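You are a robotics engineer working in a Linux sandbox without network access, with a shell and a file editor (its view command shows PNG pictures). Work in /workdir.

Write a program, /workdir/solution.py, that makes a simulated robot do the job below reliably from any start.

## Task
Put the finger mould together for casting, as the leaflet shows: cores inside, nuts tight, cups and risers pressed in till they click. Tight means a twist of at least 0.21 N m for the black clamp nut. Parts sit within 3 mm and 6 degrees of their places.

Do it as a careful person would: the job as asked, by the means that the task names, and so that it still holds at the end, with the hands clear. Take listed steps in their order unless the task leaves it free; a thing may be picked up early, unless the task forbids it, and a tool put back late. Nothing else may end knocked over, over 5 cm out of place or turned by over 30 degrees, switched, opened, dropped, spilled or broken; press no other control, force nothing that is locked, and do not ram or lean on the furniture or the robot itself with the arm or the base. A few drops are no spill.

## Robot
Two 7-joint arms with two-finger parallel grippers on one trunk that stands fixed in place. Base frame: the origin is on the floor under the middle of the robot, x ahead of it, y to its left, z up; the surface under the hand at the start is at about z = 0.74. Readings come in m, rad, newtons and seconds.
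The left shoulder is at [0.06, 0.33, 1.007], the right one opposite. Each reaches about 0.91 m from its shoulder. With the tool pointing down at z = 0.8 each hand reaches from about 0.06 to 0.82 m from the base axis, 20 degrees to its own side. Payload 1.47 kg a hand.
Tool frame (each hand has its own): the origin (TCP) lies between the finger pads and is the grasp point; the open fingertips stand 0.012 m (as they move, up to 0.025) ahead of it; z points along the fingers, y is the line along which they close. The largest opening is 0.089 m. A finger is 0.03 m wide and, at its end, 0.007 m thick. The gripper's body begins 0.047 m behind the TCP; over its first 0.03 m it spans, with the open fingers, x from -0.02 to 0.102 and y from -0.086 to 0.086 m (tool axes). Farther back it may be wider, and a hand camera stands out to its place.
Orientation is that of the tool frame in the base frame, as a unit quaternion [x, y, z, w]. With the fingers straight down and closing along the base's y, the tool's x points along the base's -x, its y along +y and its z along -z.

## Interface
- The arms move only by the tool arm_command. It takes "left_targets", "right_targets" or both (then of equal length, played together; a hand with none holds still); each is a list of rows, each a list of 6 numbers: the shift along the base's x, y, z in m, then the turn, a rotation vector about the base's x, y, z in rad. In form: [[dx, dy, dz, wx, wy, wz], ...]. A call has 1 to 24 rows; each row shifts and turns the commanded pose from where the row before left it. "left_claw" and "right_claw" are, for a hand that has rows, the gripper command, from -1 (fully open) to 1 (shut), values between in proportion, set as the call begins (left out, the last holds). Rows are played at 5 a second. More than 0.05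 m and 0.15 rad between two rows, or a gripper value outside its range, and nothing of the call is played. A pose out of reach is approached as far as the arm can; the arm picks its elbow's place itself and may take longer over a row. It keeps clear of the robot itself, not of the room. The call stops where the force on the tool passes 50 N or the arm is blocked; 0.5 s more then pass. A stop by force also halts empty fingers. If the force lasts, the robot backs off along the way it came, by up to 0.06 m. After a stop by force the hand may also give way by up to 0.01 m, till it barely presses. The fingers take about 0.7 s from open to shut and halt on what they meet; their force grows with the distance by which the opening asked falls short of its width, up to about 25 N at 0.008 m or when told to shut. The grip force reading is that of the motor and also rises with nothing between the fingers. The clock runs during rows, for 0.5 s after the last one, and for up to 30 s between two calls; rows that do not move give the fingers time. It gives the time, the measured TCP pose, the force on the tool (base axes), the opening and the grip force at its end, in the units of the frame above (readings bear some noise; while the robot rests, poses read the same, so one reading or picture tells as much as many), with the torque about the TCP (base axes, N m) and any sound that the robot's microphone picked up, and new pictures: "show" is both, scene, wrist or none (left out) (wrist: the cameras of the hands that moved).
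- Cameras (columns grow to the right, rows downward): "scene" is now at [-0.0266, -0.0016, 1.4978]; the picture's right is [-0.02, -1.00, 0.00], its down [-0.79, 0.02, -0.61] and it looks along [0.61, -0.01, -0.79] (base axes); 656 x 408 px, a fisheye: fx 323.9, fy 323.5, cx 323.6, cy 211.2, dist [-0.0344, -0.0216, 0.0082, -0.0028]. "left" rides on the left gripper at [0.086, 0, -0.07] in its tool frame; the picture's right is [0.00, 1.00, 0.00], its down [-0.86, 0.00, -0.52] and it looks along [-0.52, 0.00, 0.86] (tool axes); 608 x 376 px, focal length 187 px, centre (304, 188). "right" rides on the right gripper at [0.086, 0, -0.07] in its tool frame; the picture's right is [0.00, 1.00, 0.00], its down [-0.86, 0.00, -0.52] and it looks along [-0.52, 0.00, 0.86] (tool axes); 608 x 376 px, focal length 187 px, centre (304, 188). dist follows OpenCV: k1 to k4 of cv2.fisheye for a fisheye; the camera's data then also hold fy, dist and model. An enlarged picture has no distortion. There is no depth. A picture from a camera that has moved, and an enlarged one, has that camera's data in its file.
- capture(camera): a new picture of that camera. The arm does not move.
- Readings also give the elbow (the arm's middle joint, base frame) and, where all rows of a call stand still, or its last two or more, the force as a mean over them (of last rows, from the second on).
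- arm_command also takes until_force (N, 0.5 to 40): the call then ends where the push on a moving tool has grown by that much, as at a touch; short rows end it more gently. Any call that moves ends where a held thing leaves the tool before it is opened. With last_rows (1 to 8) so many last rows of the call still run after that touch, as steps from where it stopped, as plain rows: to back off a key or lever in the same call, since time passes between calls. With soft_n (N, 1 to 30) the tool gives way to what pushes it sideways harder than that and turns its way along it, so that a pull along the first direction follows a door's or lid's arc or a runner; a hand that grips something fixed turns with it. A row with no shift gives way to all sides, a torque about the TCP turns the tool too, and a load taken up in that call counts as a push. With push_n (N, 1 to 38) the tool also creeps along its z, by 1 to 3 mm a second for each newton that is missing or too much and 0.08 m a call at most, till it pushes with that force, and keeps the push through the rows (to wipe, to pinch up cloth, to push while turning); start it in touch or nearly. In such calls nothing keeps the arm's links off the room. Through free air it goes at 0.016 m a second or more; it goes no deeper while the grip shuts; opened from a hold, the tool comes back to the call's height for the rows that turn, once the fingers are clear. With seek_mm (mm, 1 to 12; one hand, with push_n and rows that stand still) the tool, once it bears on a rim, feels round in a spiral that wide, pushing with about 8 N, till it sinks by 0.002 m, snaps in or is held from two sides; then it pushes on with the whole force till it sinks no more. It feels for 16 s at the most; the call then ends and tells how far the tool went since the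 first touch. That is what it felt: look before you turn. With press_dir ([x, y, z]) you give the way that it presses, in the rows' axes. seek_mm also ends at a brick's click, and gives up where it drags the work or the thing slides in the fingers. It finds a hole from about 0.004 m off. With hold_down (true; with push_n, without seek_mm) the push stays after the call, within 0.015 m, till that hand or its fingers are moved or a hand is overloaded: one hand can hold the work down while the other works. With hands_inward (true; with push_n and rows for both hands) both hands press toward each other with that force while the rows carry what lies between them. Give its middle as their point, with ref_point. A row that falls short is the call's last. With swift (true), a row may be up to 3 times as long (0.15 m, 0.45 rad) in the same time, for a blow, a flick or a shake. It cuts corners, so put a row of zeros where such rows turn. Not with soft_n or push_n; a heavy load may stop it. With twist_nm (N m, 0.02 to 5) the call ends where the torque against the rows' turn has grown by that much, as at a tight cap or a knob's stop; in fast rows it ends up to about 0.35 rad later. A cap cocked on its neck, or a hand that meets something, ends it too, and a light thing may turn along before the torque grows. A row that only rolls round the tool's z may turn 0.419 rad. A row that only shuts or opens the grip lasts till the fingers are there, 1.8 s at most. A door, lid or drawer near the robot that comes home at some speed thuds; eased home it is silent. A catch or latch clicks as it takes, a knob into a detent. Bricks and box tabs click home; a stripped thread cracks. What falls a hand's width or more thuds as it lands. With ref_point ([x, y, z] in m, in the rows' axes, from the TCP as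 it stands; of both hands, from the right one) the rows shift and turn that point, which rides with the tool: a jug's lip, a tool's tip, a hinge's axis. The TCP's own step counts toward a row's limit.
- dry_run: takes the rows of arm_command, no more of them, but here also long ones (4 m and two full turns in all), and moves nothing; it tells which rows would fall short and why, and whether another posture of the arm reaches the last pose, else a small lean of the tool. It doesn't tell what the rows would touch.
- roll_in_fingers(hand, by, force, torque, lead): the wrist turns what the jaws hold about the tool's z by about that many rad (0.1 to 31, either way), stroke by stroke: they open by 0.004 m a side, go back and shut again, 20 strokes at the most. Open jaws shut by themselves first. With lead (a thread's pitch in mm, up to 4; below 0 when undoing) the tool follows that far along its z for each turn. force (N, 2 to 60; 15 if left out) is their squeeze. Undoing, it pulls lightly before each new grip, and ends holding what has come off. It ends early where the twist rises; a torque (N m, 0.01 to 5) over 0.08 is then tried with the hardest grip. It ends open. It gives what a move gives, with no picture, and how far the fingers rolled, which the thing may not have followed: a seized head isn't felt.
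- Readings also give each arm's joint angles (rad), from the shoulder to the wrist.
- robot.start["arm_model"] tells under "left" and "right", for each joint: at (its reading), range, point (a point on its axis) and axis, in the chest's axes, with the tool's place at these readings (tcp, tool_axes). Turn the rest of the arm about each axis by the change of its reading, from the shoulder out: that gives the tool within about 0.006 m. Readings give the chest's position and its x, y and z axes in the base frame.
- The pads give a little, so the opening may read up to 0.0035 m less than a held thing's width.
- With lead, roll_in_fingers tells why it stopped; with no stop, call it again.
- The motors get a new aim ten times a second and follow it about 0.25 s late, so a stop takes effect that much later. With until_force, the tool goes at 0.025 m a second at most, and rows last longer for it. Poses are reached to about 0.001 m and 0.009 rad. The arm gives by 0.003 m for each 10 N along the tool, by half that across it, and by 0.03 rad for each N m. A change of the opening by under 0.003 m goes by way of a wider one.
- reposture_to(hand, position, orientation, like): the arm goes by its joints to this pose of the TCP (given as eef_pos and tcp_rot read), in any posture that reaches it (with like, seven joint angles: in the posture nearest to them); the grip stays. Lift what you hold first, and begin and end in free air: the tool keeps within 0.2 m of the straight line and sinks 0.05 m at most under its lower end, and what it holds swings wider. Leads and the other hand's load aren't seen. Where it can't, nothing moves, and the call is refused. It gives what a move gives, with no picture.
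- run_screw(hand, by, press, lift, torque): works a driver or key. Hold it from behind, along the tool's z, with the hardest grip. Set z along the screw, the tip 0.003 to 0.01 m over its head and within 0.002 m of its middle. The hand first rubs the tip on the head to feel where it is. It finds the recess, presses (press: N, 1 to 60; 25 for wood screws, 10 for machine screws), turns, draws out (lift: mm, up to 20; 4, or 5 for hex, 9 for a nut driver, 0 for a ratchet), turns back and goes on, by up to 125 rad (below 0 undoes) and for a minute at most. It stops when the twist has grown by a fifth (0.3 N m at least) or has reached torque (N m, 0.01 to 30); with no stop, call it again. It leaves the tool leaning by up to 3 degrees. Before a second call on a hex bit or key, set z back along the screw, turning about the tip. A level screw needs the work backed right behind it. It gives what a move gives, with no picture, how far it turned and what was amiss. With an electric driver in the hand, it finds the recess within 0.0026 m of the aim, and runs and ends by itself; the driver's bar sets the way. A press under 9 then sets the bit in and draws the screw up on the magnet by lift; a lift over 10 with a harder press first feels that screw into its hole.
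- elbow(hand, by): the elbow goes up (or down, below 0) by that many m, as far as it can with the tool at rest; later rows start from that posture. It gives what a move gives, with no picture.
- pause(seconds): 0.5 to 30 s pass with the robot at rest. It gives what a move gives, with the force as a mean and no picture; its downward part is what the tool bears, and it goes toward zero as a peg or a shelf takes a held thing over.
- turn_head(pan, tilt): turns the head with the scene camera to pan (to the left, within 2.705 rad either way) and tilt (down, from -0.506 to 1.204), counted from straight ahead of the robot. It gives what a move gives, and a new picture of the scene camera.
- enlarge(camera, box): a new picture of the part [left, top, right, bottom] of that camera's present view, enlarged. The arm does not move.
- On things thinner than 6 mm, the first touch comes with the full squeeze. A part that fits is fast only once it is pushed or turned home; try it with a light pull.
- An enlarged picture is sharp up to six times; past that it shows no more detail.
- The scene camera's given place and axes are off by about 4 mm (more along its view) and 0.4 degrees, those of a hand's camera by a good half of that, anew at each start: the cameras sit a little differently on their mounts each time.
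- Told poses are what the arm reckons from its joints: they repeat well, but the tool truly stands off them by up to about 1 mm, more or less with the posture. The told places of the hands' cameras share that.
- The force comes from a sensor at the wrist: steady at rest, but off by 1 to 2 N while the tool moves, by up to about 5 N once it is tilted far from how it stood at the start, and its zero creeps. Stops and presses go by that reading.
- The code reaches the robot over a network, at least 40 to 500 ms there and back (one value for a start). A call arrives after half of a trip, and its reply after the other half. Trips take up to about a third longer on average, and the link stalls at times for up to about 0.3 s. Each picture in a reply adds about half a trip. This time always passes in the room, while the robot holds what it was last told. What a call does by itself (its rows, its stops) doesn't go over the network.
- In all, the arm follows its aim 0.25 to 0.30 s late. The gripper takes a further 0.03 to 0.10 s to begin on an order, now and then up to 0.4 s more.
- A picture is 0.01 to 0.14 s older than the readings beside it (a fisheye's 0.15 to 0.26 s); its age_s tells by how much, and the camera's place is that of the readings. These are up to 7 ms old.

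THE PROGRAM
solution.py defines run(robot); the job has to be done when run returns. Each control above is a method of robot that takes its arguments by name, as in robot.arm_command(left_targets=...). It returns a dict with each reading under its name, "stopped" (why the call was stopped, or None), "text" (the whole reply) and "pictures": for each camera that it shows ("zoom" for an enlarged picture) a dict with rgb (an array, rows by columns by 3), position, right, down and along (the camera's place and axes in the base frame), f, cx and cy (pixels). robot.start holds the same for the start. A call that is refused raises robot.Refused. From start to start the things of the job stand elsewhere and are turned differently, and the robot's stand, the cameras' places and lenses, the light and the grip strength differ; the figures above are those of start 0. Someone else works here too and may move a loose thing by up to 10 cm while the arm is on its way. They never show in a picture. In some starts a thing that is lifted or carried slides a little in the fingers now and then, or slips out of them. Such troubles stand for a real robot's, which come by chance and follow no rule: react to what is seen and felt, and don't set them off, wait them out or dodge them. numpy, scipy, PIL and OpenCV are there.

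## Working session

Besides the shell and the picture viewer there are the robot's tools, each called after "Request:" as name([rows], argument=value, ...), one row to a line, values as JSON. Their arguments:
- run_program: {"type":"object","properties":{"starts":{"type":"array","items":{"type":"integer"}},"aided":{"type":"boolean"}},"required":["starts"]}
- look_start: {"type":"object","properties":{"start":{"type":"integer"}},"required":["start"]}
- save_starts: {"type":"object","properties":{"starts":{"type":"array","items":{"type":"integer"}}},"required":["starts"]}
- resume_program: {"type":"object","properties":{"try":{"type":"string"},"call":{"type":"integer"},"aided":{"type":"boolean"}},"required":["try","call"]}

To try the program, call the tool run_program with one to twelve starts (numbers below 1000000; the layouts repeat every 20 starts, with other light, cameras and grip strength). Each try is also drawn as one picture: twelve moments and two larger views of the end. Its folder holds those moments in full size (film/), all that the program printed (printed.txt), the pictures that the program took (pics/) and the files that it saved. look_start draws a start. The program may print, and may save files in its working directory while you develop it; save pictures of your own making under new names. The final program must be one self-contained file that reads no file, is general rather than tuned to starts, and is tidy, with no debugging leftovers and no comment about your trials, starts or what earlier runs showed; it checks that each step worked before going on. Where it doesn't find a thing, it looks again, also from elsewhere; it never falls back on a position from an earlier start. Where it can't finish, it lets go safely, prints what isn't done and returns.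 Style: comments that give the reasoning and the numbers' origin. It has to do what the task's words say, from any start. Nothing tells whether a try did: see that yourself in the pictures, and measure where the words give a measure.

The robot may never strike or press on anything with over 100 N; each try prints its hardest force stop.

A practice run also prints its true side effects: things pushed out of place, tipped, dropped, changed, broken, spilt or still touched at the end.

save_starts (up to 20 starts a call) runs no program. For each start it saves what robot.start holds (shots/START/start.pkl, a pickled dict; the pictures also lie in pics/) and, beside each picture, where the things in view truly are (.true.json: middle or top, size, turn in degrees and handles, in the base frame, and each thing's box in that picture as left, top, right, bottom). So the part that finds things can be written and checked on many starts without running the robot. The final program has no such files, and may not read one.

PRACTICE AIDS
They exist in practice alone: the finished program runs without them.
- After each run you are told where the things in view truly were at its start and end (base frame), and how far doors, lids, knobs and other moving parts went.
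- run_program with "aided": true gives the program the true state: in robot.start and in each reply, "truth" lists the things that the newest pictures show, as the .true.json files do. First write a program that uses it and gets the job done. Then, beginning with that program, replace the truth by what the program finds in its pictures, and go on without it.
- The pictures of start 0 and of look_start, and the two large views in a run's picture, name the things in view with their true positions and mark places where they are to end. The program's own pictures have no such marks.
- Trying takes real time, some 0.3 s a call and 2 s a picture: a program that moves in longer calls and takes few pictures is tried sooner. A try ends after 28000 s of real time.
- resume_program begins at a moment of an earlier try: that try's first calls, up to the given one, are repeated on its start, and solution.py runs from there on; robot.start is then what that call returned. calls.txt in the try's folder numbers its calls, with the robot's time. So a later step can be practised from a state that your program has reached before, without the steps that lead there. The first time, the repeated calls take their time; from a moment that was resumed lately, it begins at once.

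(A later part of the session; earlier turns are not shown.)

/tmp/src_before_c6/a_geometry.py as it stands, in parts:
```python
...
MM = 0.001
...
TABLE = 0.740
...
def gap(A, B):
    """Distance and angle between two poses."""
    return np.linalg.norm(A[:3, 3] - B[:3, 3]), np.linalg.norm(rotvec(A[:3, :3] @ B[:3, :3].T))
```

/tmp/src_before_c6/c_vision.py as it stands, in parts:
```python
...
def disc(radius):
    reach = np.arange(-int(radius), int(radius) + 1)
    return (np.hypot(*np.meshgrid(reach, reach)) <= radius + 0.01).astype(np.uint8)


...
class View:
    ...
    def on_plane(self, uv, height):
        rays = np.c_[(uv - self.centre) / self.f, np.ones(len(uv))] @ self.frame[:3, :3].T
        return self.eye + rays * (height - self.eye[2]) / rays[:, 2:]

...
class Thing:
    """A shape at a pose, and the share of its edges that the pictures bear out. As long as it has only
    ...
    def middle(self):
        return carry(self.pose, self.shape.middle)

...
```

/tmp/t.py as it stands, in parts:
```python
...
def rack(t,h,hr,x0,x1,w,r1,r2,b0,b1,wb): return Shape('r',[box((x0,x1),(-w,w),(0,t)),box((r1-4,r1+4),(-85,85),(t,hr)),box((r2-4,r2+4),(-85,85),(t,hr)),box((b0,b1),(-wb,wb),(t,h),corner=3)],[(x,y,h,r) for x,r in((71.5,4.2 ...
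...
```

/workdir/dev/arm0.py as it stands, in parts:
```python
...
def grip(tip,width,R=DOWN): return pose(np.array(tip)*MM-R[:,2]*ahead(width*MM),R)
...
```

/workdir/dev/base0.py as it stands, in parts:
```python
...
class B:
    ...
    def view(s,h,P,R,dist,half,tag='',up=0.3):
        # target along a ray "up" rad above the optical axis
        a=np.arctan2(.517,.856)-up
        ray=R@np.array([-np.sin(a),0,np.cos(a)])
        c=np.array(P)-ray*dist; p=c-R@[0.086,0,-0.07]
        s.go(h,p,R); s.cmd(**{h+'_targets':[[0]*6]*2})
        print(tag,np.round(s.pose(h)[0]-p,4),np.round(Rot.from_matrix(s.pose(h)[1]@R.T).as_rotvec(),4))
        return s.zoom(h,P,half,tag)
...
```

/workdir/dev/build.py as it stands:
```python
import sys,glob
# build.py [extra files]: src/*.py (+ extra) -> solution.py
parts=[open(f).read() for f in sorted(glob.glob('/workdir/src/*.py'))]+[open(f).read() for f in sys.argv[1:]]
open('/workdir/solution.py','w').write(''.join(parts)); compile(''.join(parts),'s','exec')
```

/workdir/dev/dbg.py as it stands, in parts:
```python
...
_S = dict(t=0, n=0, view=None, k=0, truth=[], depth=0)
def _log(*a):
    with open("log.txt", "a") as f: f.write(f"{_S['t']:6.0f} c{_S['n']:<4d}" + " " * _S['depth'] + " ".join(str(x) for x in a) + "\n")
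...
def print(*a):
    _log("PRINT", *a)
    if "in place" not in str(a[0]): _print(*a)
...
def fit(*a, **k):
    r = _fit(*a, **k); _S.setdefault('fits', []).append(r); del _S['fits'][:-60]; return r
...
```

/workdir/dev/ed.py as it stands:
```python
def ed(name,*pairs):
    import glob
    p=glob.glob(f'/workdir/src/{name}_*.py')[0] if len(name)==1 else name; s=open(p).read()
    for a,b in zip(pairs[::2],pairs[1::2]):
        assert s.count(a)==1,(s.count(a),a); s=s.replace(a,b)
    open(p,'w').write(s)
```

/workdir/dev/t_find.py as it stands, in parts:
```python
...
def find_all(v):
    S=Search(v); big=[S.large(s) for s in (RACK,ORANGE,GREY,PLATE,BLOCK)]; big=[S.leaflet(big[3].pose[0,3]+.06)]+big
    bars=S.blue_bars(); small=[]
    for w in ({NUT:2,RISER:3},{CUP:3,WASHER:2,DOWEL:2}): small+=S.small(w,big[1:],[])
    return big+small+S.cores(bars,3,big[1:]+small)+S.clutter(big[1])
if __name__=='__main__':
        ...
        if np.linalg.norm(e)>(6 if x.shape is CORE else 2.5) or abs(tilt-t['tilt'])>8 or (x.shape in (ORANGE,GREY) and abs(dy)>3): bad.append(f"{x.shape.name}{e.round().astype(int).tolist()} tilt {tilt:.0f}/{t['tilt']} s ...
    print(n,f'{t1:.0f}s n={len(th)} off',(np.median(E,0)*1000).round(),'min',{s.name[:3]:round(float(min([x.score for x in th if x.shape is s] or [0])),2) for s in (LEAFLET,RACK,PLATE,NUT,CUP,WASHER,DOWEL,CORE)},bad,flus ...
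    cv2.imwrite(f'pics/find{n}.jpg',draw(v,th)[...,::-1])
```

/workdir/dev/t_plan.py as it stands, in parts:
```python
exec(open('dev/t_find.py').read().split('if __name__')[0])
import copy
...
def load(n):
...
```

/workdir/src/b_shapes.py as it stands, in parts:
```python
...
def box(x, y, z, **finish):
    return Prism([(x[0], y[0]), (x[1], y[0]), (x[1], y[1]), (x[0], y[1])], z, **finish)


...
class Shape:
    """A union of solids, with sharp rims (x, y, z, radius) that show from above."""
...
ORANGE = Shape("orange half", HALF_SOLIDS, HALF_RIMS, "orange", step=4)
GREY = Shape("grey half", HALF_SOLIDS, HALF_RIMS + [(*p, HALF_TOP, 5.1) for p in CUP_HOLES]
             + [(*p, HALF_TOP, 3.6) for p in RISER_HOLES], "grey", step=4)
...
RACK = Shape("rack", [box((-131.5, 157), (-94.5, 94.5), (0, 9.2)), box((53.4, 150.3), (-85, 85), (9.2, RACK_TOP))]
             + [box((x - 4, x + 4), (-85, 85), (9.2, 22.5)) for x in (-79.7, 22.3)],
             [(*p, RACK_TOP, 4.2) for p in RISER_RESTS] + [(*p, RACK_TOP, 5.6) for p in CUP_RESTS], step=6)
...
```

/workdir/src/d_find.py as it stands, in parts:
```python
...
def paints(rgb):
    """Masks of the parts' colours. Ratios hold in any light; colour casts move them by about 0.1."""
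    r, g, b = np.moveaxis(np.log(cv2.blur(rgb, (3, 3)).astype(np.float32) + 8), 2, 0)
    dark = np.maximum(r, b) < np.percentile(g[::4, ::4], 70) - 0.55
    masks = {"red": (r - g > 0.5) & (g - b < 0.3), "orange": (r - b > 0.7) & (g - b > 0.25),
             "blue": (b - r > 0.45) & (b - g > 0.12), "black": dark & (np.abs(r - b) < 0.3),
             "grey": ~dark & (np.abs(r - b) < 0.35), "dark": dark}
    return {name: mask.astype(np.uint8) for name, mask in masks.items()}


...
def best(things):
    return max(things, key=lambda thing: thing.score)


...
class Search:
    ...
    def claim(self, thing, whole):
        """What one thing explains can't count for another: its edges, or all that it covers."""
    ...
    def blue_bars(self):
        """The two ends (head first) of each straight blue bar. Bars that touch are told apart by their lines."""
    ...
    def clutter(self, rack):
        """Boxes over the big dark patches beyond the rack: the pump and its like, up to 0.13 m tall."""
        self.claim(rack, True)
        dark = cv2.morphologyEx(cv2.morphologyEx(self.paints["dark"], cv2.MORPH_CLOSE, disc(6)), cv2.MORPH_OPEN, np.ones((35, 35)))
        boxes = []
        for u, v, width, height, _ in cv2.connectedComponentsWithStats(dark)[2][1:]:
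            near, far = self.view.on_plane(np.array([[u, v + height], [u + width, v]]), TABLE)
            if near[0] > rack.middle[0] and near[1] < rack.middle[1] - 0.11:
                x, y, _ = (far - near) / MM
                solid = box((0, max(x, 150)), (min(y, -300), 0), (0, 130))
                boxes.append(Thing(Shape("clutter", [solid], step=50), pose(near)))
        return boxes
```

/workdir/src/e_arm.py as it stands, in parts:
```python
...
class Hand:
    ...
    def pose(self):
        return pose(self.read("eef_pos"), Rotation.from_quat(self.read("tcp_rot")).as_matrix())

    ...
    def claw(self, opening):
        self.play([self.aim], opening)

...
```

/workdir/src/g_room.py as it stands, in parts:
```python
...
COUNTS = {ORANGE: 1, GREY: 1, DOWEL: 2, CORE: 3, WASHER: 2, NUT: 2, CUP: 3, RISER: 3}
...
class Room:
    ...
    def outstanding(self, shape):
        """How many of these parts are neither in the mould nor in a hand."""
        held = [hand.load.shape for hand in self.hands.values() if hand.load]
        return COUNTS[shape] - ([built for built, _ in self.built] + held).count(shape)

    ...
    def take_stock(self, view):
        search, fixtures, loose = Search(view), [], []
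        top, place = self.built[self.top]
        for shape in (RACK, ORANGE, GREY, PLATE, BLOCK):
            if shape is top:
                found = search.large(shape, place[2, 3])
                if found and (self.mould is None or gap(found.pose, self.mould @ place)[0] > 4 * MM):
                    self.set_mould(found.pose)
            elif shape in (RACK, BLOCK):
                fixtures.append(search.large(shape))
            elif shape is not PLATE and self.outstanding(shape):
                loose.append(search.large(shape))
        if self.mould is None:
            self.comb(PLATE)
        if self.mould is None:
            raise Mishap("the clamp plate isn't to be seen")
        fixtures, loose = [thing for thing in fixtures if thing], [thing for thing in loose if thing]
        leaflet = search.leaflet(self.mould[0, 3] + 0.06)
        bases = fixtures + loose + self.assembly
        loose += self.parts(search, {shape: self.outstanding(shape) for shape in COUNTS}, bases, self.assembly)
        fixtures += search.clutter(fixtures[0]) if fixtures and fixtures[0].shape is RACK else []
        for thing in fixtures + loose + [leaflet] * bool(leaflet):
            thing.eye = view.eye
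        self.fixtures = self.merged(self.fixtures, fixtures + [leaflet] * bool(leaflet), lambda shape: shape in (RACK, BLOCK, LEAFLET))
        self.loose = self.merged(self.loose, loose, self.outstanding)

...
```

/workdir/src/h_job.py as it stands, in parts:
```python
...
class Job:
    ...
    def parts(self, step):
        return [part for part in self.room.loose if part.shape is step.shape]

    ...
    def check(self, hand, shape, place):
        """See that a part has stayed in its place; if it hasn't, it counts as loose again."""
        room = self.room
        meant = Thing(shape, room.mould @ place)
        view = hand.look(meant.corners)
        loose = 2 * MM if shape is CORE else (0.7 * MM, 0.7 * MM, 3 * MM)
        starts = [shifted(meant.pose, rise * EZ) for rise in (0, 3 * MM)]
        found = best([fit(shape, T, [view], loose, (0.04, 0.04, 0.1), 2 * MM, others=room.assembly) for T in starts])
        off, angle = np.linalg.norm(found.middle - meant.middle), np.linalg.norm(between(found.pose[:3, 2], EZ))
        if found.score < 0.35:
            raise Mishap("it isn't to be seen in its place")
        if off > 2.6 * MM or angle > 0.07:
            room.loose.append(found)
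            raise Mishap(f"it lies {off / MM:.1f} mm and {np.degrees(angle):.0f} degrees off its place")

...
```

```bash
cd /workdir; cat src/e_arm.py
```

```text
# ---------------------------------------------------------------------------
# The arms.
# ---------------------------------------------------------------------------

DOWN = np.diag([-1.0, 1.0, -1.0])
OPEN = 0.0888
SHOULDERS = {"left": np.array([0.06, 0.33, 1.007]), "right": np.array([0.06, -0.33, 1.007])}
# Link sizes, from the joint axes in robot.start["arm_model"].
UPPER_ARM, FOREARM, FOREARM_KINK, WRIST_BACK, WRIST_SIDE = 0.2977, 0.3512, 0.2225, 0.2468, 0.076
# The force reading wanders by 1 to 2 N each way in a move, so 5 N is the lightest sure touch.
TOUCH = 5


class Mishap(Exception):
    """A step didn't go as meant. It is tried again from what is then seen."""


def ahead(opening):
    """How far the fingertips stand ahead of the TCP: the fingers swing on links."""
    return np.interp(opening, [0, 0.011, 0.027, 0.044, 0.067, 0.089], [0.0245, 0.0251, 0.0251, 0.0239, 0.0197, 0.0124])


def upright(p, yaw):
    """A tool pose with the fingers straight down and the camera on the side given by yaw."""
    return pose(p, turn(EZ * (yaw + np.pi)) @ DOWN)


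@lru_cache(None)
def gripper(shut, opened):
    """Points on the gripper (tool frame) as it goes between two openings, and the room to leave under each."""
    def strip(a, b, xs, room, step):
        line = np.linspace(a, b, int(np.linalg.norm(np.subtract(b, a)) / step) + 2)
        return [(x, side * y, z, room) for y, z in line for x in xs for side in (1, -1)]

    w, tip = opened / 2 / MM, ahead(shut) / MM
    rows = strip((shut / 2 / MM, tip), (w + 7, tip), np.linspace(-15.5, 15.5, 7), 0.7, 4)
    for y in (w, w + 7):
        rows += strip((y, tip - 3), (y, tip - 40), (-15.5, 15.5), 0.7, 6)
    rows += strip((w + 13.5, tip - 8.5), (w + 34, tip - 60), (-8, 8), 0.7, 6)
    rows += strip((w + 34, tip - 60), (54 + 0.72 * w, -41 - 0.44 * w), (-12, 12), 4, 6)
    rows += strip((0, -47), (51, -47), (-20, 0, 18, 37), 5, 12) + strip((0, -62), (17, -62), (55, 70, 89, 108), 5, 12)
    rows += strip((51, -47), (51, -165), (-24, 38), 8, 20) + strip((0, -105), (17, -105), (108,), 5, 12)
    # Opposite the camera sits a box.
    rows += strip((0, -72), (18, -72), (-40,), 4, 9) + strip((0, -165), (38, -165), (-38,), 8, 19)
    for y in (0, 9, 18):
        rows += strip((y, -72), (y, -122), (-56,), 4, 10)
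    # The wrist stands out to a side that changes with the posture, so it counts as a disc.
    rows += [(*115 * heading(a)[:2], -250, 15) for a in np.arange(24) * np.pi / 12]
    rows = np.array(rows) * MM
    return rows[:, :3], rows[:, 3]


class Jaws:
    """The edges of the fully open fingers that their own camera sees. They tell how it sits on its mount."""
    LINES = np.array([[(-11, 44.4, 10.45), (12, 44.4, 10.45)], [(-14.86, 44.4, 8), (-14.86, 44.4, -22)],
                      [(15.25, 51.4, 9), (15.25, 51.4, -4)], [(13, 47.5, 12.15), (13, 50.3, 12.15)],
                      [(7, 58.47, 1), (7, 58.47, -20)]]) * MM

    def __init__(self):
        ends = np.vstack([self.LINES, self.LINES * [1, -1, 1]])
        self.points = np.vstack([np.linspace(a, b, 12) for a, b in ends])
        self.tangents = np.repeat(unit(ends[:, 1] - ends[:, 0]), 12, 0)
        self.middle, self.radius = self.points.mean(0), 0.05

    def outline(self, eye):
        return self.points, self.tangents, np.ones(len(self.points))


class Posture:
    """How an arm with its elbow at the top holds each of some tool poses."""

    def __init__(self, shoulder, tools):
        p, x, z = tools[..., :3, 3], tools[..., :3, 0], tools[..., :3, 2]
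        forearm = unit((p - shoulder) * [1, 1, 0])
        for _ in range(10):
            self.side = unit(forearm - z * dot(forearm, z))
            span = p - WRIST_BACK * z - WRIST_SIDE * self.side - shoulder
            length, self.out = np.sqrt(dot(span, span)), unit(span * [1, 1, 0])
            fold = np.arccos(np.clip((length ** 2 + FOREARM ** 2 - UPPER_ARM ** 2) / (2 * length * FOREARM), -1, 1))
            pitch = np.arcsin(span[..., 2:] / length) - fold - FOREARM_KINK
            forearm = self.out * np.cos(pitch) + EZ * np.sin(pitch)
        under = self.out * np.sin(pitch) - EZ * np.cos(pitch)
        self.span = length[..., 0]
        self.swivel = np.arctan2(dot(z, np.cross(forearm, under)), dot(z, under))[..., 0]
        self.bend = np.arccos(np.clip(dot(forearm, z), -1, 1))[..., 0]
        self.roll = -np.arctan2(dot(np.cross(self.side, x), z), dot(self.side, x))[..., 0]

    @property
    def strain(self):
        """A cost that grows toward the stretched arm (0.649 m), the last joint's ends and the straight wrist."""
        roll, swivel = np.abs(self.roll), np.abs(self.swivel)
        cost = (40 * np.maximum(self.span - 0.6, 0) + 30 * np.maximum(0.3 - self.span, 0) + 0.1 * roll
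                + 1.5 * np.maximum(roll - 1.8, 0) + 4 * np.maximum(0.6 - self.bend, 0) + 2 * np.maximum(swivel - 1.2, 0))
        return np.where((self.span < 0.64) & (self.span > 0.19) & (roll < 2.6) & (self.bend > 0.35) & (swivel < 1.9), cost, np.inf)


def blend(A, B, share):
    return shifted(turned(A, share * rotvec(B[:3, :3] @ A[:3, :3].T)), share * (B[:3, 3] - A[:3, 3]))


def steps(A, B, step):
    """Even rows from A to B."""
    count = int(np.ceil(max(gap(A, B)[0] / step, gap(A, B)[1] / 0.1, 0.5)))
    return [blend(A, B, (k + 1) / count) for k in range(count)]


def paced(way):
    """Rows along a way, at nine tenths of the longest row allowed, with a soft start and end."""
    effort = np.r_[0, np.cumsum([max(d / 0.045, a / 0.135, 1e-9) for d, a in map(gap, way, way[1:])])]
    if effort[-1] < 0.15:
        return [way[-1]]
    count = int(np.ceil(effort[-1])) + 2
    speed = np.minimum(3, np.minimum(np.arange(1, count + 1), np.arange(count, 0, -1)))
    marks = np.interp(np.cumsum(speed) / speed.sum() * effort[-1], effort, np.arange(len(way)))
    return [blend(way[int(k)], way[min(int(k) + 1, len(way) - 1)], k % 1) for k in marks]


class Load:
    """What a hand holds: the part's shape, the grip that was meant, and the tool's pose G in the part's frame."""

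    def __init__(self, shape, grip, G):
        self.shape, self.grip, self.G = shape, grip, G


class Hand:
    def __init__(self, robot, name, state):
        self.robot, self.name, self.state = robot, name, state
        self.shoulder, self.load, self.sounds = SHOULDERS[name], None, ""
        # Rows are steps of the commanded pose, which no reading tells; it is reckoned here.
        self.aim = self.pose
        self.rest = upright((0.22, 0.72 * np.sign(self.shoulder[1]), 1.05), 0)
        # The camera in the tool frame: as the robot tells it (a running mean), and as it truly sits.
        self.told, self.sightings = inverse(self.pose) @ View(state["pictures"][name]).told, 1
        self.camera = self.told

    def read(self, key):
        return np.array(self.state[f"{self.name}_{key}"])

    @property
    def pose(self):
        return pose(self.read("eef_pos"), Rotation.from_quat(self.read("tcp_rot")).as_matrix())

    @property
    def opening(self):
        return float(self.read("opening"))

    def call(self, control, **arguments):
        reply = getattr(self.robot, control)(**arguments)
        self.state.update(reply)
        self.sounds += str(reply.get("heard") or "")
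        return reply

    def rows(self, chain):
        return {f"{self.name}_targets": [[*map(float, B[:3, 3] - A[:3, 3]), *map(float, rotvec(B[:3, :3] @ A[:3, :3].T))]
                                         for A, B in zip(chain, chain[1:])]}

    def play(self, poses, opening=None, **feel):
        """Go through these poses. A stop is a mishap, unless the call is one that feels for something."""
        claw = {} if opening is None else {f"{self.name}_claw": float(np.clip(1 - 2 * opening / OPEN, -1, 1))}
        for first in range(0, len(poses), 24):
            chain = [self.aim, *poses[first:first + 24]]
            reply = self.call("arm_command", **self.rows(chain), **claw, **feel)
            self.aim, claw = chain[-1], {}
            if reply["stopped"] or "push_n" in feel:
                self.aim = self.pose
                break
            # The joints stick by up to 1 mm, at random; only a share of what is read is drift of the reckoning.
            self.aim = blend(self.aim, self.pose, 0.35 if gap(self.aim, self.pose)[0] < 4 * MM else 1)
        if self.load and self.opening < 0.55 * self.load.grip.width:
            name, self.load = self.load.shape.name, None
            raise Mishap(f"the {name} has left the fingers")
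        if reply["stopped"] and not feel:
            raise Mishap(f"the {self.name} hand was stopped: {reply['stopped']}")
        return reply

    def go(self, T, opening=None):
        self.play(paced([self.aim, T]), opening)

    def claw(self, opening):
        self.play([self.aim], opening)

    def lift(self, height):
        """Straight up; slowly over the first 12 mm, where the fingers or their load are still among things."""
        clear = shifted(self.aim, min(height, 12 * MM) * EZ)
        self.play(steps(self.aim, clear, 4 * MM) + paced([clear, shifted(self.aim, height * EZ)]))

    def roll(self, by, **how):
        reply = self.call("roll_in_fingers", hand=self.name, by=by, force=15, **how)
        self.aim = self.pose
        return reply

    def sweep(self, A, B, count=60):
        """Poses from A to B that pass the shoulder at a distance and turn the last joint within its range."""
        s = np.linspace(0, 1, count)[:, None]
        rolls = Posture(self.shoulder, np.array([A, B])).roll
        if A is self.aim:
            now = self.read("joint angles")[6] * np.sign(self.shoulder[1])
            rolls[0] = now + wrap(rolls[0] - now)
        tools = np.tile(np.eye(4), (count, 1, 1))
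        p = A[:3, 3] + s * (B[:3, 3] - A[:3, 3])
        out = (p - self.shoulder) * [1, 1, 0]
        radius = np.sqrt(dot(out, out))
        tools[:, :3, 3] = p + unit(out) * np.maximum(min(0.35, radius[0, 0], radius[-1, 0]) - radius, 0)
        z = tools[:, :3, 2] = unit(A[:3, 2] + s * (B[:3, 2] - A[:3, 2]))
        side, roll = Posture(self.shoulder, tools).side, rolls[0] + s * (rolls[1] - rolls[0])
        x = tools[:, :3, 0] = side * np.cos(roll) - np.cross(z, side) * np.sin(roll)
        tools[:, :3, 1] = np.cross(z, x)
        return tools

    def lack(self, tools, terrain, clear):
        """How much higher each tool pose must be for the hand and its load to clear the terrain by that much."""
        widths = [self.load.grip.width] if self.load else [0.0, OPEN / 2, OPEN]
        points = [gripper(width, width)[0] for width in widths]
        points += [carry(inverse(self.load.G), self.load.shape.skin)] if self.load else []
        points = carry_each(tools, np.vstack(points))
        return np.max(terrain.under(points, -1) + clear - points[..., 2], 1)

    def above(self, T, height, terrain):
        """The pose over T by that height, or by as much more as clears the terrain."""
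        return shifted(T, max(height, self.lack(T[None], terrain, 10 * MM)[0]) * EZ)

    def travel(self, T, terrain, opening=None):
        """To T, 25 mm clear of all things (10 mm on a short way), and no higher: what slips out shouldn't fall far."""
        way = self.sweep(self.aim, T)
        short = gap(self.aim, T)[0] < 0.03 and gap(self.aim, T)[1] < 0.3
        need = way[:, 2, 3] + self.lack(way, terrain, 10 * MM if short else 25 * MM)
        along = np.cumsum([0] + [d + 0.1 * a for d, a in map(gap, way, way[1:])])
        ramps = need - 0.6 * np.maximum(np.abs(along[:, None] - along) - 0.04, 0)
        way[:, 2, 3] = np.maximum(way[:, 2, 3], ramps.max(1))
        self.play(paced([self.aim, way[0]]) + paced(way) + paced([way[-1], T]), opening)
        for again in (True, False):
            distance, angle = gap(self.pose, T)
            if distance < 4 * MM and angle < 0.03:
                return
            if again and distance < 0.05:
                self.raise_elbow()
                self.go(T)
        raise Mishap(f"the {self.name} hand fell short of its aim")

    def park(self, terrain):
        """Out of the other hand's way, and out of the head camera's view of the table."""
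        if gap(self.pose, self.rest)[0] > 0.02:
            self.travel(self.rest, terrain, None if self.load else OPEN)

    def raise_elbow(self, beyond=0.0):
        """The elbow drifts as the arm works, but poses are planned with it at the top."""
        out = Posture(self.shoulder, self.pose).out
        if abs(np.cross(out, self.read("elbow") - self.shoulder)[2]) > beyond:
            self.call("elbow", hand=self.name, by=0.2)

    def reaches(self, stops):
        """Whether the arm itself says that it can go through these poses."""
        chain = [self.aim]
        for T in stops:
            chain += [T] if gap(chain[-1], T)[1] < 0.01 else list(self.sweep(chain[-1], T, 9)[1:])
        try:
            return "fall short" not in self.robot.dry_run(**self.rows(chain))["text"]
        except self.robot.Refused:
            return False

    def look(self, points, margin=8):
        """An enlarged view (six times at the most) that takes in these points."""
        q = carry(inverse(self.pose @ self.camera), points)
        half = np.array([304, 188])
        uv = half + 187 * q[:, :2] / np.maximum(q[:, 2:], 0.01)
        low, high = np.clip([uv.min(0) - margin, uv.max(0) + margin], 0, 2 * half)
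        reach = half * np.clip(np.max((high - low) / half / 2), 1 / 6, 1)
        middle = np.clip((low + high) / 2, reach, 2 * half - reach)
        reply = self.call("enlarge", camera=self.name, box=[int(v) for v in (*(middle - reach), *(middle + reach))])
        view = View(reply["pictures"]["zoom"])
        # The camera's told pose is finer than the tool's reading, so the tool's pose is taken from it.
        self.sightings += 1
        self.told = blend(self.told, inverse(self.pose) @ view.told, 1 / self.sightings)
        view.tool = view.told @ inverse(self.told)
        view.frame = view.tool @ self.camera
        # The pads swell round what they hold, and hide up to a millimetre of it on each side.
        tip = pose((0, self.opening / 2 - 1.2 * MM * bool(self.load), ahead(self.opening)))
        view.blinds = [Thing(FINGER, view.tool @ tip), Thing(FINGER, view.tool @ flat(0, 0, 0, np.pi) @ tip), Thing(PALM, view.tool)]
        return view

    def calibrate(self):
        """Find the camera's true pose from the open fingers. Returns whether they were seen well."""
        jaws = Thing(Jaws(), self.pose)
        view = self.look(carry(self.pose, jaws.shape.points), 20)
        view.blinds, jaws.pose = [], view.tool
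        for reach in (6 * MM, 2 * MM):
            jaws = fit(jaws.shape, jaws.pose, [view], 0.004, 0.006, reach, pivot=self.camera[:3, 3], prior=view.tool)
        if jaws.score > 0.7:
            self.camera = inverse(jaws.pose) @ view.frame
        return jaws.score > 0.7
```

```bash
cd /workdir; cat src/f_plan.py; grep -n "WASHER" src/b_shapes.py
```

```text
# ---------------------------------------------------------------------------
# Planning: which hand takes a part, how, and whether it must be set down and
# taken anew on the way. Hands always come and go straight up and down.
# ---------------------------------------------------------------------------

# Room beside the part for each finger as it comes, and as it lets go.
SLACK_TO_TAKE, SLACK_TO_LEAVE = 4 * MM, 3 * MM
# Beyond this the wrist comes down to the table.
MOST_TILT = np.radians(51)
# Costs: of a grasp that only keeps each of the MARGINS, and of setting a part down to take it anew.
CROWDING, REGRASP = np.array([6, 2.5, 1, 0.3, 0]), 6


class Grip:
    """A way to hold a part: the middle of the fingertips (mm), the way the fingers point and the line on which
    they close, in the part's frame. With a final grip the part can be put into the mould."""

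    def __init__(self, tip, way, closing, width, cost=0.0, final=True):
        self.width, self.cost, self.final = width * MM, cost, final
        self.G = pose(np.array(tip) * MM - way * ahead(self.width), np.array([np.cross(closing, way), closing, way]).T)


def round_grips(width, most, table):
    """Grips across a round part. Each row has the angle between the fingers and the axis, how far the pads' one
    corner reaches past the axis, the height of their lowest corner, and the cost. The pads are 31 mm wide.
    Up to the angle most, a grip will do for putting the part in; a nut can only be spun about the tool's axis."""
    grips = []
    for angle, past, low, cost in table:
        sine, cosine = np.sin(np.radians(angle)), np.cos(np.radians(angle))
        tip = (15.5 * abs(cosine) - past, 0, low + 15.5 * sine)
        grips += [Grip(tip, -np.array([sine, 0, cosine]), side * EY, width, cost, angle <= most) for side in (1, -1)]
    return grips


def core_grips():
    # Only the head stands out of the mould. It is best held with the camera over the core's length.
    grips = []
    for (pitch, y), side in product([(0, -60), (0, -51), (0.2, -59), (-0.2, -61), (0.42, -58), (-0.42, -62)], (1, -1)):
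        cost = 1.5 * (side < 0) + 2 * abs(pitch) + 0.5 * (y > -55)
        grips.append(Grip((0, y, 4 + 3 * abs(pitch)), turn(EX * pitch) @ -EZ, side * EX, 16, cost))
    # Any way up, it can be moved by three of its ribs.
    for y, side in product((-19, 4, 26), (1, -1)):
        for way, closing, width in ((EZ, EX, 12.4), (-EZ, EX, 12.4), (EX, EZ, 10), (-EX, EZ, 10)):
            grips.append(Grip(3 * way + y * EY, way, side * closing, width, 0.3 + abs(y + 19) / 40, False))
    # To roll it, a corner of the head is held end to end, just short of the neck (4.9 mm from the axis).
    for angle, side in product(np.radians([45, -45, 135, -135]), (1, -1)):
        out = turn(EY * angle) @ EZ
        tip = 6.2 * out - 58 * EY + 3 * out * [1, 0, -1]
        grips.append(Grip(tip, -out, side * EY, 16, 1 + 3 * (out[2] < 0), False))
    return grips


def end_grips(length, past):
    """A peg that lies along a wall can still be held end to end."""
    return [Grip((-past, 0, length / 2), -EX, side * EZ, length, 2.5, False) for side in (1, -1)]


# Standing parts are held by their upper end, which stays out of the mould. Lying ones are held at a slant with a
# corner of the pads, so that the hand leans about as far to take them as to set them upright. Past 90 degrees
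# the grips are for a part that stands on its head.
EARS = [Grip((85 * side, 0, 2), -EZ, side * EY, 38) for side in (1, -1)]
GRIPS = {
    ORANGE: EARS, GREY: EARS, CORE: core_grips(),
    DOWEL: round_grips(10, 40, [(0, 15.5, 21, 0), (20, 21, 20, 0.3), (35, 17.4, 19, 0.6), (40, 3.9, 9, 1),
                                (90, 3.9, 2.5, 1), (90, 3.9, 18, 2)]) + end_grips(36, 3.4),
    WASHER: round_grips(28, 15, [(0, 15.5, 1.5, 0), (0, 25, 1.5, 1.5), (15, 23, 1.3, 1)]),
    NUT: round_grips(29.6, 0, [(0, 15.5, 8, 0), (20, 20, 5, 0.5), (42, 12, 1.5, 1), (90, 8, -2.5, 1), (138, 12, -2.3, 1)]),
    CUP: round_grips(26.9, 35, [(0, 15.5, 22, 0), (20, 21, 19, 0.3), (35, 12, 14, 0.5), (68, 9, 14, 1), (68, 9, 2, 2), (135, 12, 13.5, 1)]),
    RISER: round_grips(12.9, 43, [(0, 15.5, 26, 0), (20, 21, 24, 0.3), (35, 17.4, 22, 0.6), (43, 5.3, 12, 1),
                                  (90, 5.3, 10, 1), (90, 5.3, -8, 2), (90, 5.3, 26, 2), (137, 5.3, 8, 2)]) + end_grips(42.9, 4.5)}


def twins(shape):
    """The turns after which a part looks the same."""
    turns = spun(np.eye(4), {ORANGE: 1, GREY: 1, CORE: 1, NUT: 8}.get(shape, 24))
    ends = [np.eye(4)] + [turned(np.eye(4), EX * np.pi, shape.middle)] * (shape is DOWEL)
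    return np.array([end @ T for end in ends for T in turns])


def ways_to_rest(shape):
    """Poses in which a part may be left on the table, each with three in which it may be let go for that:
    a core or a cup that leans a little settles by itself, which spares the hand some tilt."""
    ways = []
    for tilt in TILTS.get(shape, (0,))[:4 if shape is CORE else 2]:
        leans = (0, 14, -14) if shape is CORE else (0, 10, 21) if tilt and shape is CUP else (0, 0, 0)
        count = 12 if tilt or shape in (CORE, ORANGE, GREY) else 1
        ways += zip(*(spun(resting(shape, tilt + lean), count) for lean in leans))
    return np.array(ways)


def crowding(tools, grip, slack, terrain):
    """The cost of the room that the gripper has at each of these poses; infinite where it has none."""
    points, room = gripper(grip.width, grip.width + 2 * slack)
    points = carry_each(np.float32(tools), np.float32(points))
    cost, left = np.full(len(tools), np.inf), np.arange(len(tools))
    for level in range(len(MARGINS)):
        left = left[np.all(points[left, :, 2] - room > terrain.under(points[left], level), 1)]
        cost[left] = CROWDING[level]
    return cost


class Move:
    """A hand with a grip on a part at pose T, and the cost of all that is then still to do."""

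    def __init__(self, cost, hand, grip, T, final=False):
        self.cost, self.hand, self.grip, self.T, self.final = cost, hand, grip, T, final
        self.tool = T @ grip.G


class Planner:
    """The cheapest chain of grips that takes a part to the goal; with no goal, to any free place (of those given)."""

    def __init__(self, shape, goal, terrain, spots, shunned):
        self.shape, self.goal, self.terrain, self.spots, self.shunned = shape, goal, terrain, spots, shunned
        self.grips, self.widened = GRIPS[shape], False
        # For each hand and grip: the cost from holding the part so, where it goes next, and whether that is the goal.
        size = len(SHOULDERS), len(self.grips)
        self.cost, self.next, self.final = np.full(size, np.inf), np.zeros((*size, 4, 4)), np.zeros(size, bool)
        if goal is not None:
            costs, poses = self.rate((goal @ twins(shape))[None], SLACK_TO_LEAVE, 2.5)
            self.cost, self.next = np.where([grip.final for grip in self.grips], costs[0], np.inf), poses[0]
            self.final[:] = True

    def rate(self, poses, slack, tilt_cost):
        """For each row of a part's poses, each hand and each grip: the least cost in the row, and its pose."""
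        costs = np.full((*poses.shape[:2], len(SHOULDERS), len(self.grips)), np.inf)
        for g, grip in enumerate(self.grips):
            tools = poses @ grip.G
            tilt = np.arccos(np.clip(-tools[..., 2, 2], -1, 1))
            # With one finger much lower than the other, the lower one meets the ground first.
            fair = (tilt < MOST_TILT) & (np.abs(tools[..., 2, 1]) < 0.47)
            tools = tools[fair]
            cost = crowding(tools, grip, slack, self.terrain) + tilt_cost * (tilt[fair] / (np.pi / 4)) ** 2
            for h, (name, shoulder) in enumerate(SHOULDERS.items()):
                total = cost + Posture(shoulder, tools).strain
                for hand, T, penalty in self.shunned:
                    near = (np.linalg.norm(tools[:, :3, 3] - T[:3, 3], axis=1) < 0.012) & (np.sum(tools[:, :3, :3] * T[:3, :3], (1, 2)) > 2.9)
                    total[near & (hand == name)] += penalty
                costs[fair, h, g] = total
        return costs.min(1), poses[np.arange(len(poses))[:, None, None], costs.argmin(1)]

    def widen(self):
        """Add the chains that lead over free places of the table, with up to three changes of grip."""
        self.widened, shape = True, self.shape
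        ways = ways_to_rest(shape)
        leaving = np.array([pose(spot) @ ways for spot in self.spots()]).reshape(-1, 3, 4, 4)
        under = self.terrain.under(carry_each(leaving[:, 0], shape.skin[::max(1, len(shape.skin) // 150)]), -1)
        leaving = leaving[np.ptp(under, axis=1) < 0.3 * MM]
        if not len(leaving):
            return
        stops, turns = leaving[:, 0], twins(shape)
        take = self.rate(stops[:, None] @ turns, SLACK_TO_TAKE, 1.5)[0] + [grip.cost for grip in self.grips]
        leaving = leaving if shape in (CORE, CUP) else leaving[:, :1]
        put, poses = self.rate((leaving[:, :, None] @ turns).reshape(len(stops), -1, 4, 4), SLACK_TO_LEAVE, 1.5)
        # Pegs stand on feet of 5 to 7 mm.
        put += REGRASP + 3 * (shape in (DOWEL, CUP, RISER)) * (stops[:, 2, 2, None, None] > 0.9)
        for _ in range(3):
            onward = (take + (0 if self.goal is None else self.cost)).min((1, 2))
            total = put + onward[:, None, None]
            better = total.min(0) < self.cost
            self.next[better] = np.take_along_axis(poses, total.argmin(0)[None, ..., None, None], 0)[0][better]
            self.cost[better], self.final[better] = total.min(0)[better], False

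    def grasps(self, T):
        """For each hand and grip, the cost of taking the part at T, and which of its twin poses that is meant for."""
        costs, poses = self.rate((T @ twins(self.shape))[None], SLACK_TO_TAKE, 1.5)
        return costs[0] + [grip.cost for grip in self.grips], poses[0]

    def take(self, T, ready=None):
        """How to take the part that lies at T. A hand that is there already is changed only for a clear gain."""
        costs, poses = self.grasps(T)
        costs += [[2.5 * (ready not in (None, name))] for name in SHOULDERS]
        if not self.widened and (costs + self.cost).min() > REGRASP + costs.min():
            self.widen()
        h, g = np.unravel_index((costs + self.cost).argmin(), costs.shape)
        return Move((costs + self.cost)[h, g], list(SHOULDERS)[h], self.grips[g], poses[h, g])

    def put(self, hand, grip):
        """Where a part that is held so should go."""
        h, g = list(SHOULDERS).index(hand), self.grips.index(grip)
        if not self.widened and self.cost[h, g] > REGRASP:
            self.widen()
        return Move(self.cost[h, g], hand, grip, self.next[h, g], self.final[h, g])
222:WASHER = Shape("washer", [Lathe([(13.45, 0), (14, 0.55), (14, 8.2), (13.3, 8.9)])],
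```

```bash
cd /workdir; python3 - <<'E'
import sys; sys.path.insert(0,'dev')
from ed import ed
ed('h','''        found = best([fit(shape, T, [view], loose, (0.04, 0.04, 0.1), 2 * MM, others=room.assembly) for T in starts])
        off,''','''        found = best([fit(shape, T, [view], loose, (0.04, 0.04, 0.1), 2 * MM, others=room.assembly) for T in starts])
        # One camera tells distance badly, so a part counts as raised or askew only if that fits clearly better.
        home = fit(shape, meant.pose, [view], (MM, MM, 0.3 * MM), (0.01, 0.01, 0.1), 2 * MM, others=room.assembly)
        found = found if found.score > home.score + 0.07 else home
        off,''')
ed('d','''             "blue": (b - r > 0.45) & (b - g > 0.12), "black": dark & (np.abs(r - b) < 0.3),
             "grey": ~dark & (np.abs(r - b) < 0.35), "dark": dark}''','''             "blue": (b - r > 0.45) & (b - g > 0.12), "black": dark & (np.abs(r - b) < 0.3),
             "grey": ~dark & (np.abs(r - b) < 0.35), "brown": (r - b > 0.3) & (r - g < 0.45), "dark": dark}''',
'''        """Boxes over the big dark patches beyond the rack: the pump and its like, up to 0.13 m tall."""
        self.claim(rack, True)
        dark = cv2.morphologyEx(cv2.morphologyEx(self.paints["dark"], cv2.MORPH_CLOSE, disc(6)), cv2.MORPH_OPEN, np.ones((35, 35)))
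        boxes = []
        for u, v, width, height, _ in cv2.connectedComponentsWithStats(dark)[2][1:]:
            near, far = self.view.on_plane(np.array([[u, v + height], [u + width, v]]), TABLE)
            if near[0] > rack.middle[0] and near[1] < rack.middle[1] - 0.11:
                x, y, _ = (far - near) / MM
                solid = box((0, max(x, 150)), (min(y, -300), 0), (0, 130))
                boxes.append(Thing(Shape("clutter", [solid], step=50), pose(near)))
        return boxes
''','''        """Boxes, 0.13 m tall, over what doesn't belong to the job: the dark pump to the right of the rack, and the
        brown cartons behind it. Gaps (lettering, labels) are closed; patches under 38 mm wide may be parts."""
        boxes = []
        for paint, gaps, behind, aside in (("dark", 13, 0, -0.11), ("brown", 61, 0.2, 0.4)):
            mask = cv2.morphologyEx(self.paints[paint], cv2.MORPH_CLOSE, np.ones((gaps, gaps)))
            mask = cv2.morphologyEx(mask, cv2.MORPH_OPEN, np.ones((69, 69)))
            for u, v, width, height, _ in cv2.connectedComponentsWithStats(mask)[2][1:]:
                near, far = self.view.on_plane(np.array([[u, v + height], [u + width, v]]), TABLE)
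                if near[0] > rack.middle[0] + behind and near[1] < rack.middle[1] + aside:
                    x, y, _ = (far - near) / MM
                    solid = box((0, max(x, 150)), (min(y, -300), 0), (0, 130))
                    boxes.append(Thing(Shape("clutter", [solid], step=50), pose(near)))
        for thing in boxes:
            self.claim(thing, True)
        return boxes
''')
ed('g','''        bases = fixtures + loose + self.assembly
        loose += self.parts(search, {shape: self.outstanding(shape) for shape in COUNTS}, bases, self.assembly)
        fixtures += search.clutter(fixtures[0]) if fixtures and fixtures[0].shape is RACK else []
''','''        bases = fixtures + loose + self.assembly
        fixtures += search.clutter(fixtures[0]) if fixtures and fixtures[0].shape is RACK else []
        loose += self.parts(search, {shape: self.outstanding(shape) for shape in COUNTS}, bases, self.assembly)
''')
ed('dev/t_find.py','bars=S.blue_bars(); small=[]','cl=S.clutter(big[1]); bars=S.blue_bars(); small=[]','+S.clutter(big[1])','+cl',
"bad,flush=True)","bad,[(x.pose[:2,3]-th[4].pose[:2,3]).round(2).tolist() for x in th if x.shape.name=='clutter'],flush=True)")
E
grep -h "seen " runs/02[01]*/log.txt runs/019*/log.txt | awk '{for(i=1;i<=NF;i++) if($i=="seen"){k=$(i+1); s=$(i+2); if(s=="half")s=$(i+3); print k,s}}' | sort -k1,1 -k2,2n | awk '{c[$1]++; if(c[$1]<=7) l[$1]=l[$1]" "$2} END{for(k in l) print k,c[k],l[k]}'
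(python3 dev/t_find.py 0 1 2 3 4 5 6 7 8 9 > /tmp/f1.txt 2>&1 & python3 dev/t_find.py 10 11 12 13 14 15 16 17 18 19 > /tmp/f2.txt 2>&1; wait); cat /tmp/f1.txt /tmp/f2.txt | sed -e 's/off.*}//' -e "s/'core[^']*'/c/g" | cut -c1-200
```

```text
orange 5  0.92 0.94 0.95 0.96 0.97
core 50  0.22 0.77 0.77 0.78 0.78 0.79 0.79
washer 8  0.92 0.92 0.92 0.93 0.93 0.95 0.96
nut 9  0.61 0.82 0.84 0.84 0.87 0.89 0.90
dowel 10  0.16 0.78 0.87 0.90 0.91 0.92 0.94
grey 4  0.85 0.89 0.90 0.91
riser 28  0.00 0.18 0.18 0.19 0.19 0.19 0.20
cup 14  0.77 0.81 0.85 0.87 0.87 0.88 0.89
0 35s n=22  [] [[0.11, -0.49]]
1 30s n=25  [c] [[0.2, -0.59], [0.1, -0.49], [0.3, -0.24], [0.3, -0.6]]
2 27s n=23  [] [[0.1, -0.49], [0.3, -0.24]]
3 32s n=22  [c] [[0.1, -0.49]]
4 30s n=22  [] [[0.1, -0.49]]
5 28s n=23  [] [[0.09, -0.47], [0.29, -0.22]]
6 30s n=24  [c] [[0.2, -0.57], [0.1, -0.48], [0.3, -0.23]]
7 29s n=23  [] [[0.1, -0.48], [0.3, -0.24]]
8 26s n=23  [] [[0.1, -0.49], [0.3, -0.23]]
9 28s n=23  [] [[0.08, -0.41], [0.28, -0.16]]
10 36s n=22  ['washer[-79, -164, 0] tilt 0/0 s0.65', 'cup[-8, 3, 9] tilt 0/0 s0.72'] [[0.21, -0.58], [0.1, -0.49]]
11 30s n=23  [c] [[0.1, -0.52], [0.3, -0.26]]
12 30s n=23  [] [[0.1, -0.48], [0.3, -0.23]]
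13 29s n=24  [c] [[0.06, -0.51], [0.26, -0.31], [0.26, -0.5]]
14 30s n=23  [] [[0.21, -0.57], [0.1, -0.48]]
15 29s n=23  [c] [[0.21, -0.57], [0.1, -0.49]]
16 29s n=23  [] [[0.21, -0.57], [0.1, -0.48]]
17 28s n=24  [] [[0.22, -0.58], [0.11, -0.49], [0.31, -0.24]]
18 30s n=24  [] [[0.11, -0.51], [0.31, -0.31], [0.31, -0.49]]
19 28s n=25  [c] [[0.34, -0.6], [0.2, -0.58], [0.1, -0.49], [0.3, -0.29]]
```

```bash
cd /workdir; grep -h "END" runs/021*/log.txt; cat > dev/stress.py <<'E'

# ======================= STRESS: forced drops =======================
_D = dict(plan={}, count={}, at=None, rng=None)
_travel = Hand.travel
def _tr(hand, T, terrain, opening=None):
    if hand.load and gap(hand.aim, T)[0] > 0.08:
        name = hand.load.shape.name; k = _D['count'][name] = _D['count'].get(name, -1) + 1
        if _D['plan'].get(name) == k: _D['at'] = _D['rng'].uniform(0.25, 0.75 if "half" in name else 1.0)
    return _travel(hand, T, terrain, opening)
Hand.travel = _tr
_play2 = Hand.play
def _pl2(hand, poses, opening=None, **feel):
    if _D['at'] is None or not hand.load: return _play2(hand, poses, opening, **feel)
    k, _D['at'] = max(1, min(int(_D['at'] * len(poses)), len(poses) - 1)), None
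    _play2(hand, poses[:k], opening); print(f"FORCED DROP {hand.load.shape.name} row {k}/{len(poses)} at {np.round(hand.pose[:3, 3], 3).tolist()}")
    _play2(hand, poses[k:k + 2], hand.load.grip.width + 0.012); hand.claw(0)
Hand.play = _pl2
_do = Job.do
def _do2(job, step):
    try: _do(job, step)
    except job.troubles as e:
        print("STEP FAILED", step.shape.name, e)
        if step.shape in (ORANGE, GREY) or _S['t'] > 2500: raise
Job.do = _do2
_adv2 = Job.advance
def _adv3(job, step, mishaps):
    if _S['t'] > 2500: raise RuntimeError("debug time cap")
    return _adv2(job, step, mishaps)
Job.advance = _adv3
MOST_MISHAPS = 6
_run2 = run
def run(robot):
    rng = _D['rng'] = np.random.default_rng(int(robot.start["pictures"]["scene"]["rgb"][::7, ::7].astype(int).sum()))
    kinds = [s for s in COUNTS]; w = np.array([COUNTS[s] for s in kinds], float) ** 0.5
    for i in rng.choice(len(kinds), _DROPS, replace=False, p=w / w.sum()): _D['plan'][kinds[i].name] = int(rng.integers(COUNTS[kinds[i]]))
    _log("PLAN", _D['plan']); _run2(robot)
_DROPS = 3
E
sed -i 's/f = best(_S\[.fits.\]\[-2:\])/f = best(_S["fits"][-3:])/' dev/dbg.py
python3 dev/build.py dev/dbg.py dev/stress.py
```

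```text
  1409 c556 END cpu 124.329353768
  1444 c553 END cpu 92.155714303
  1540 c703 END cpu 288.488888836
  1248 c451 END cpu 75.615490932
```

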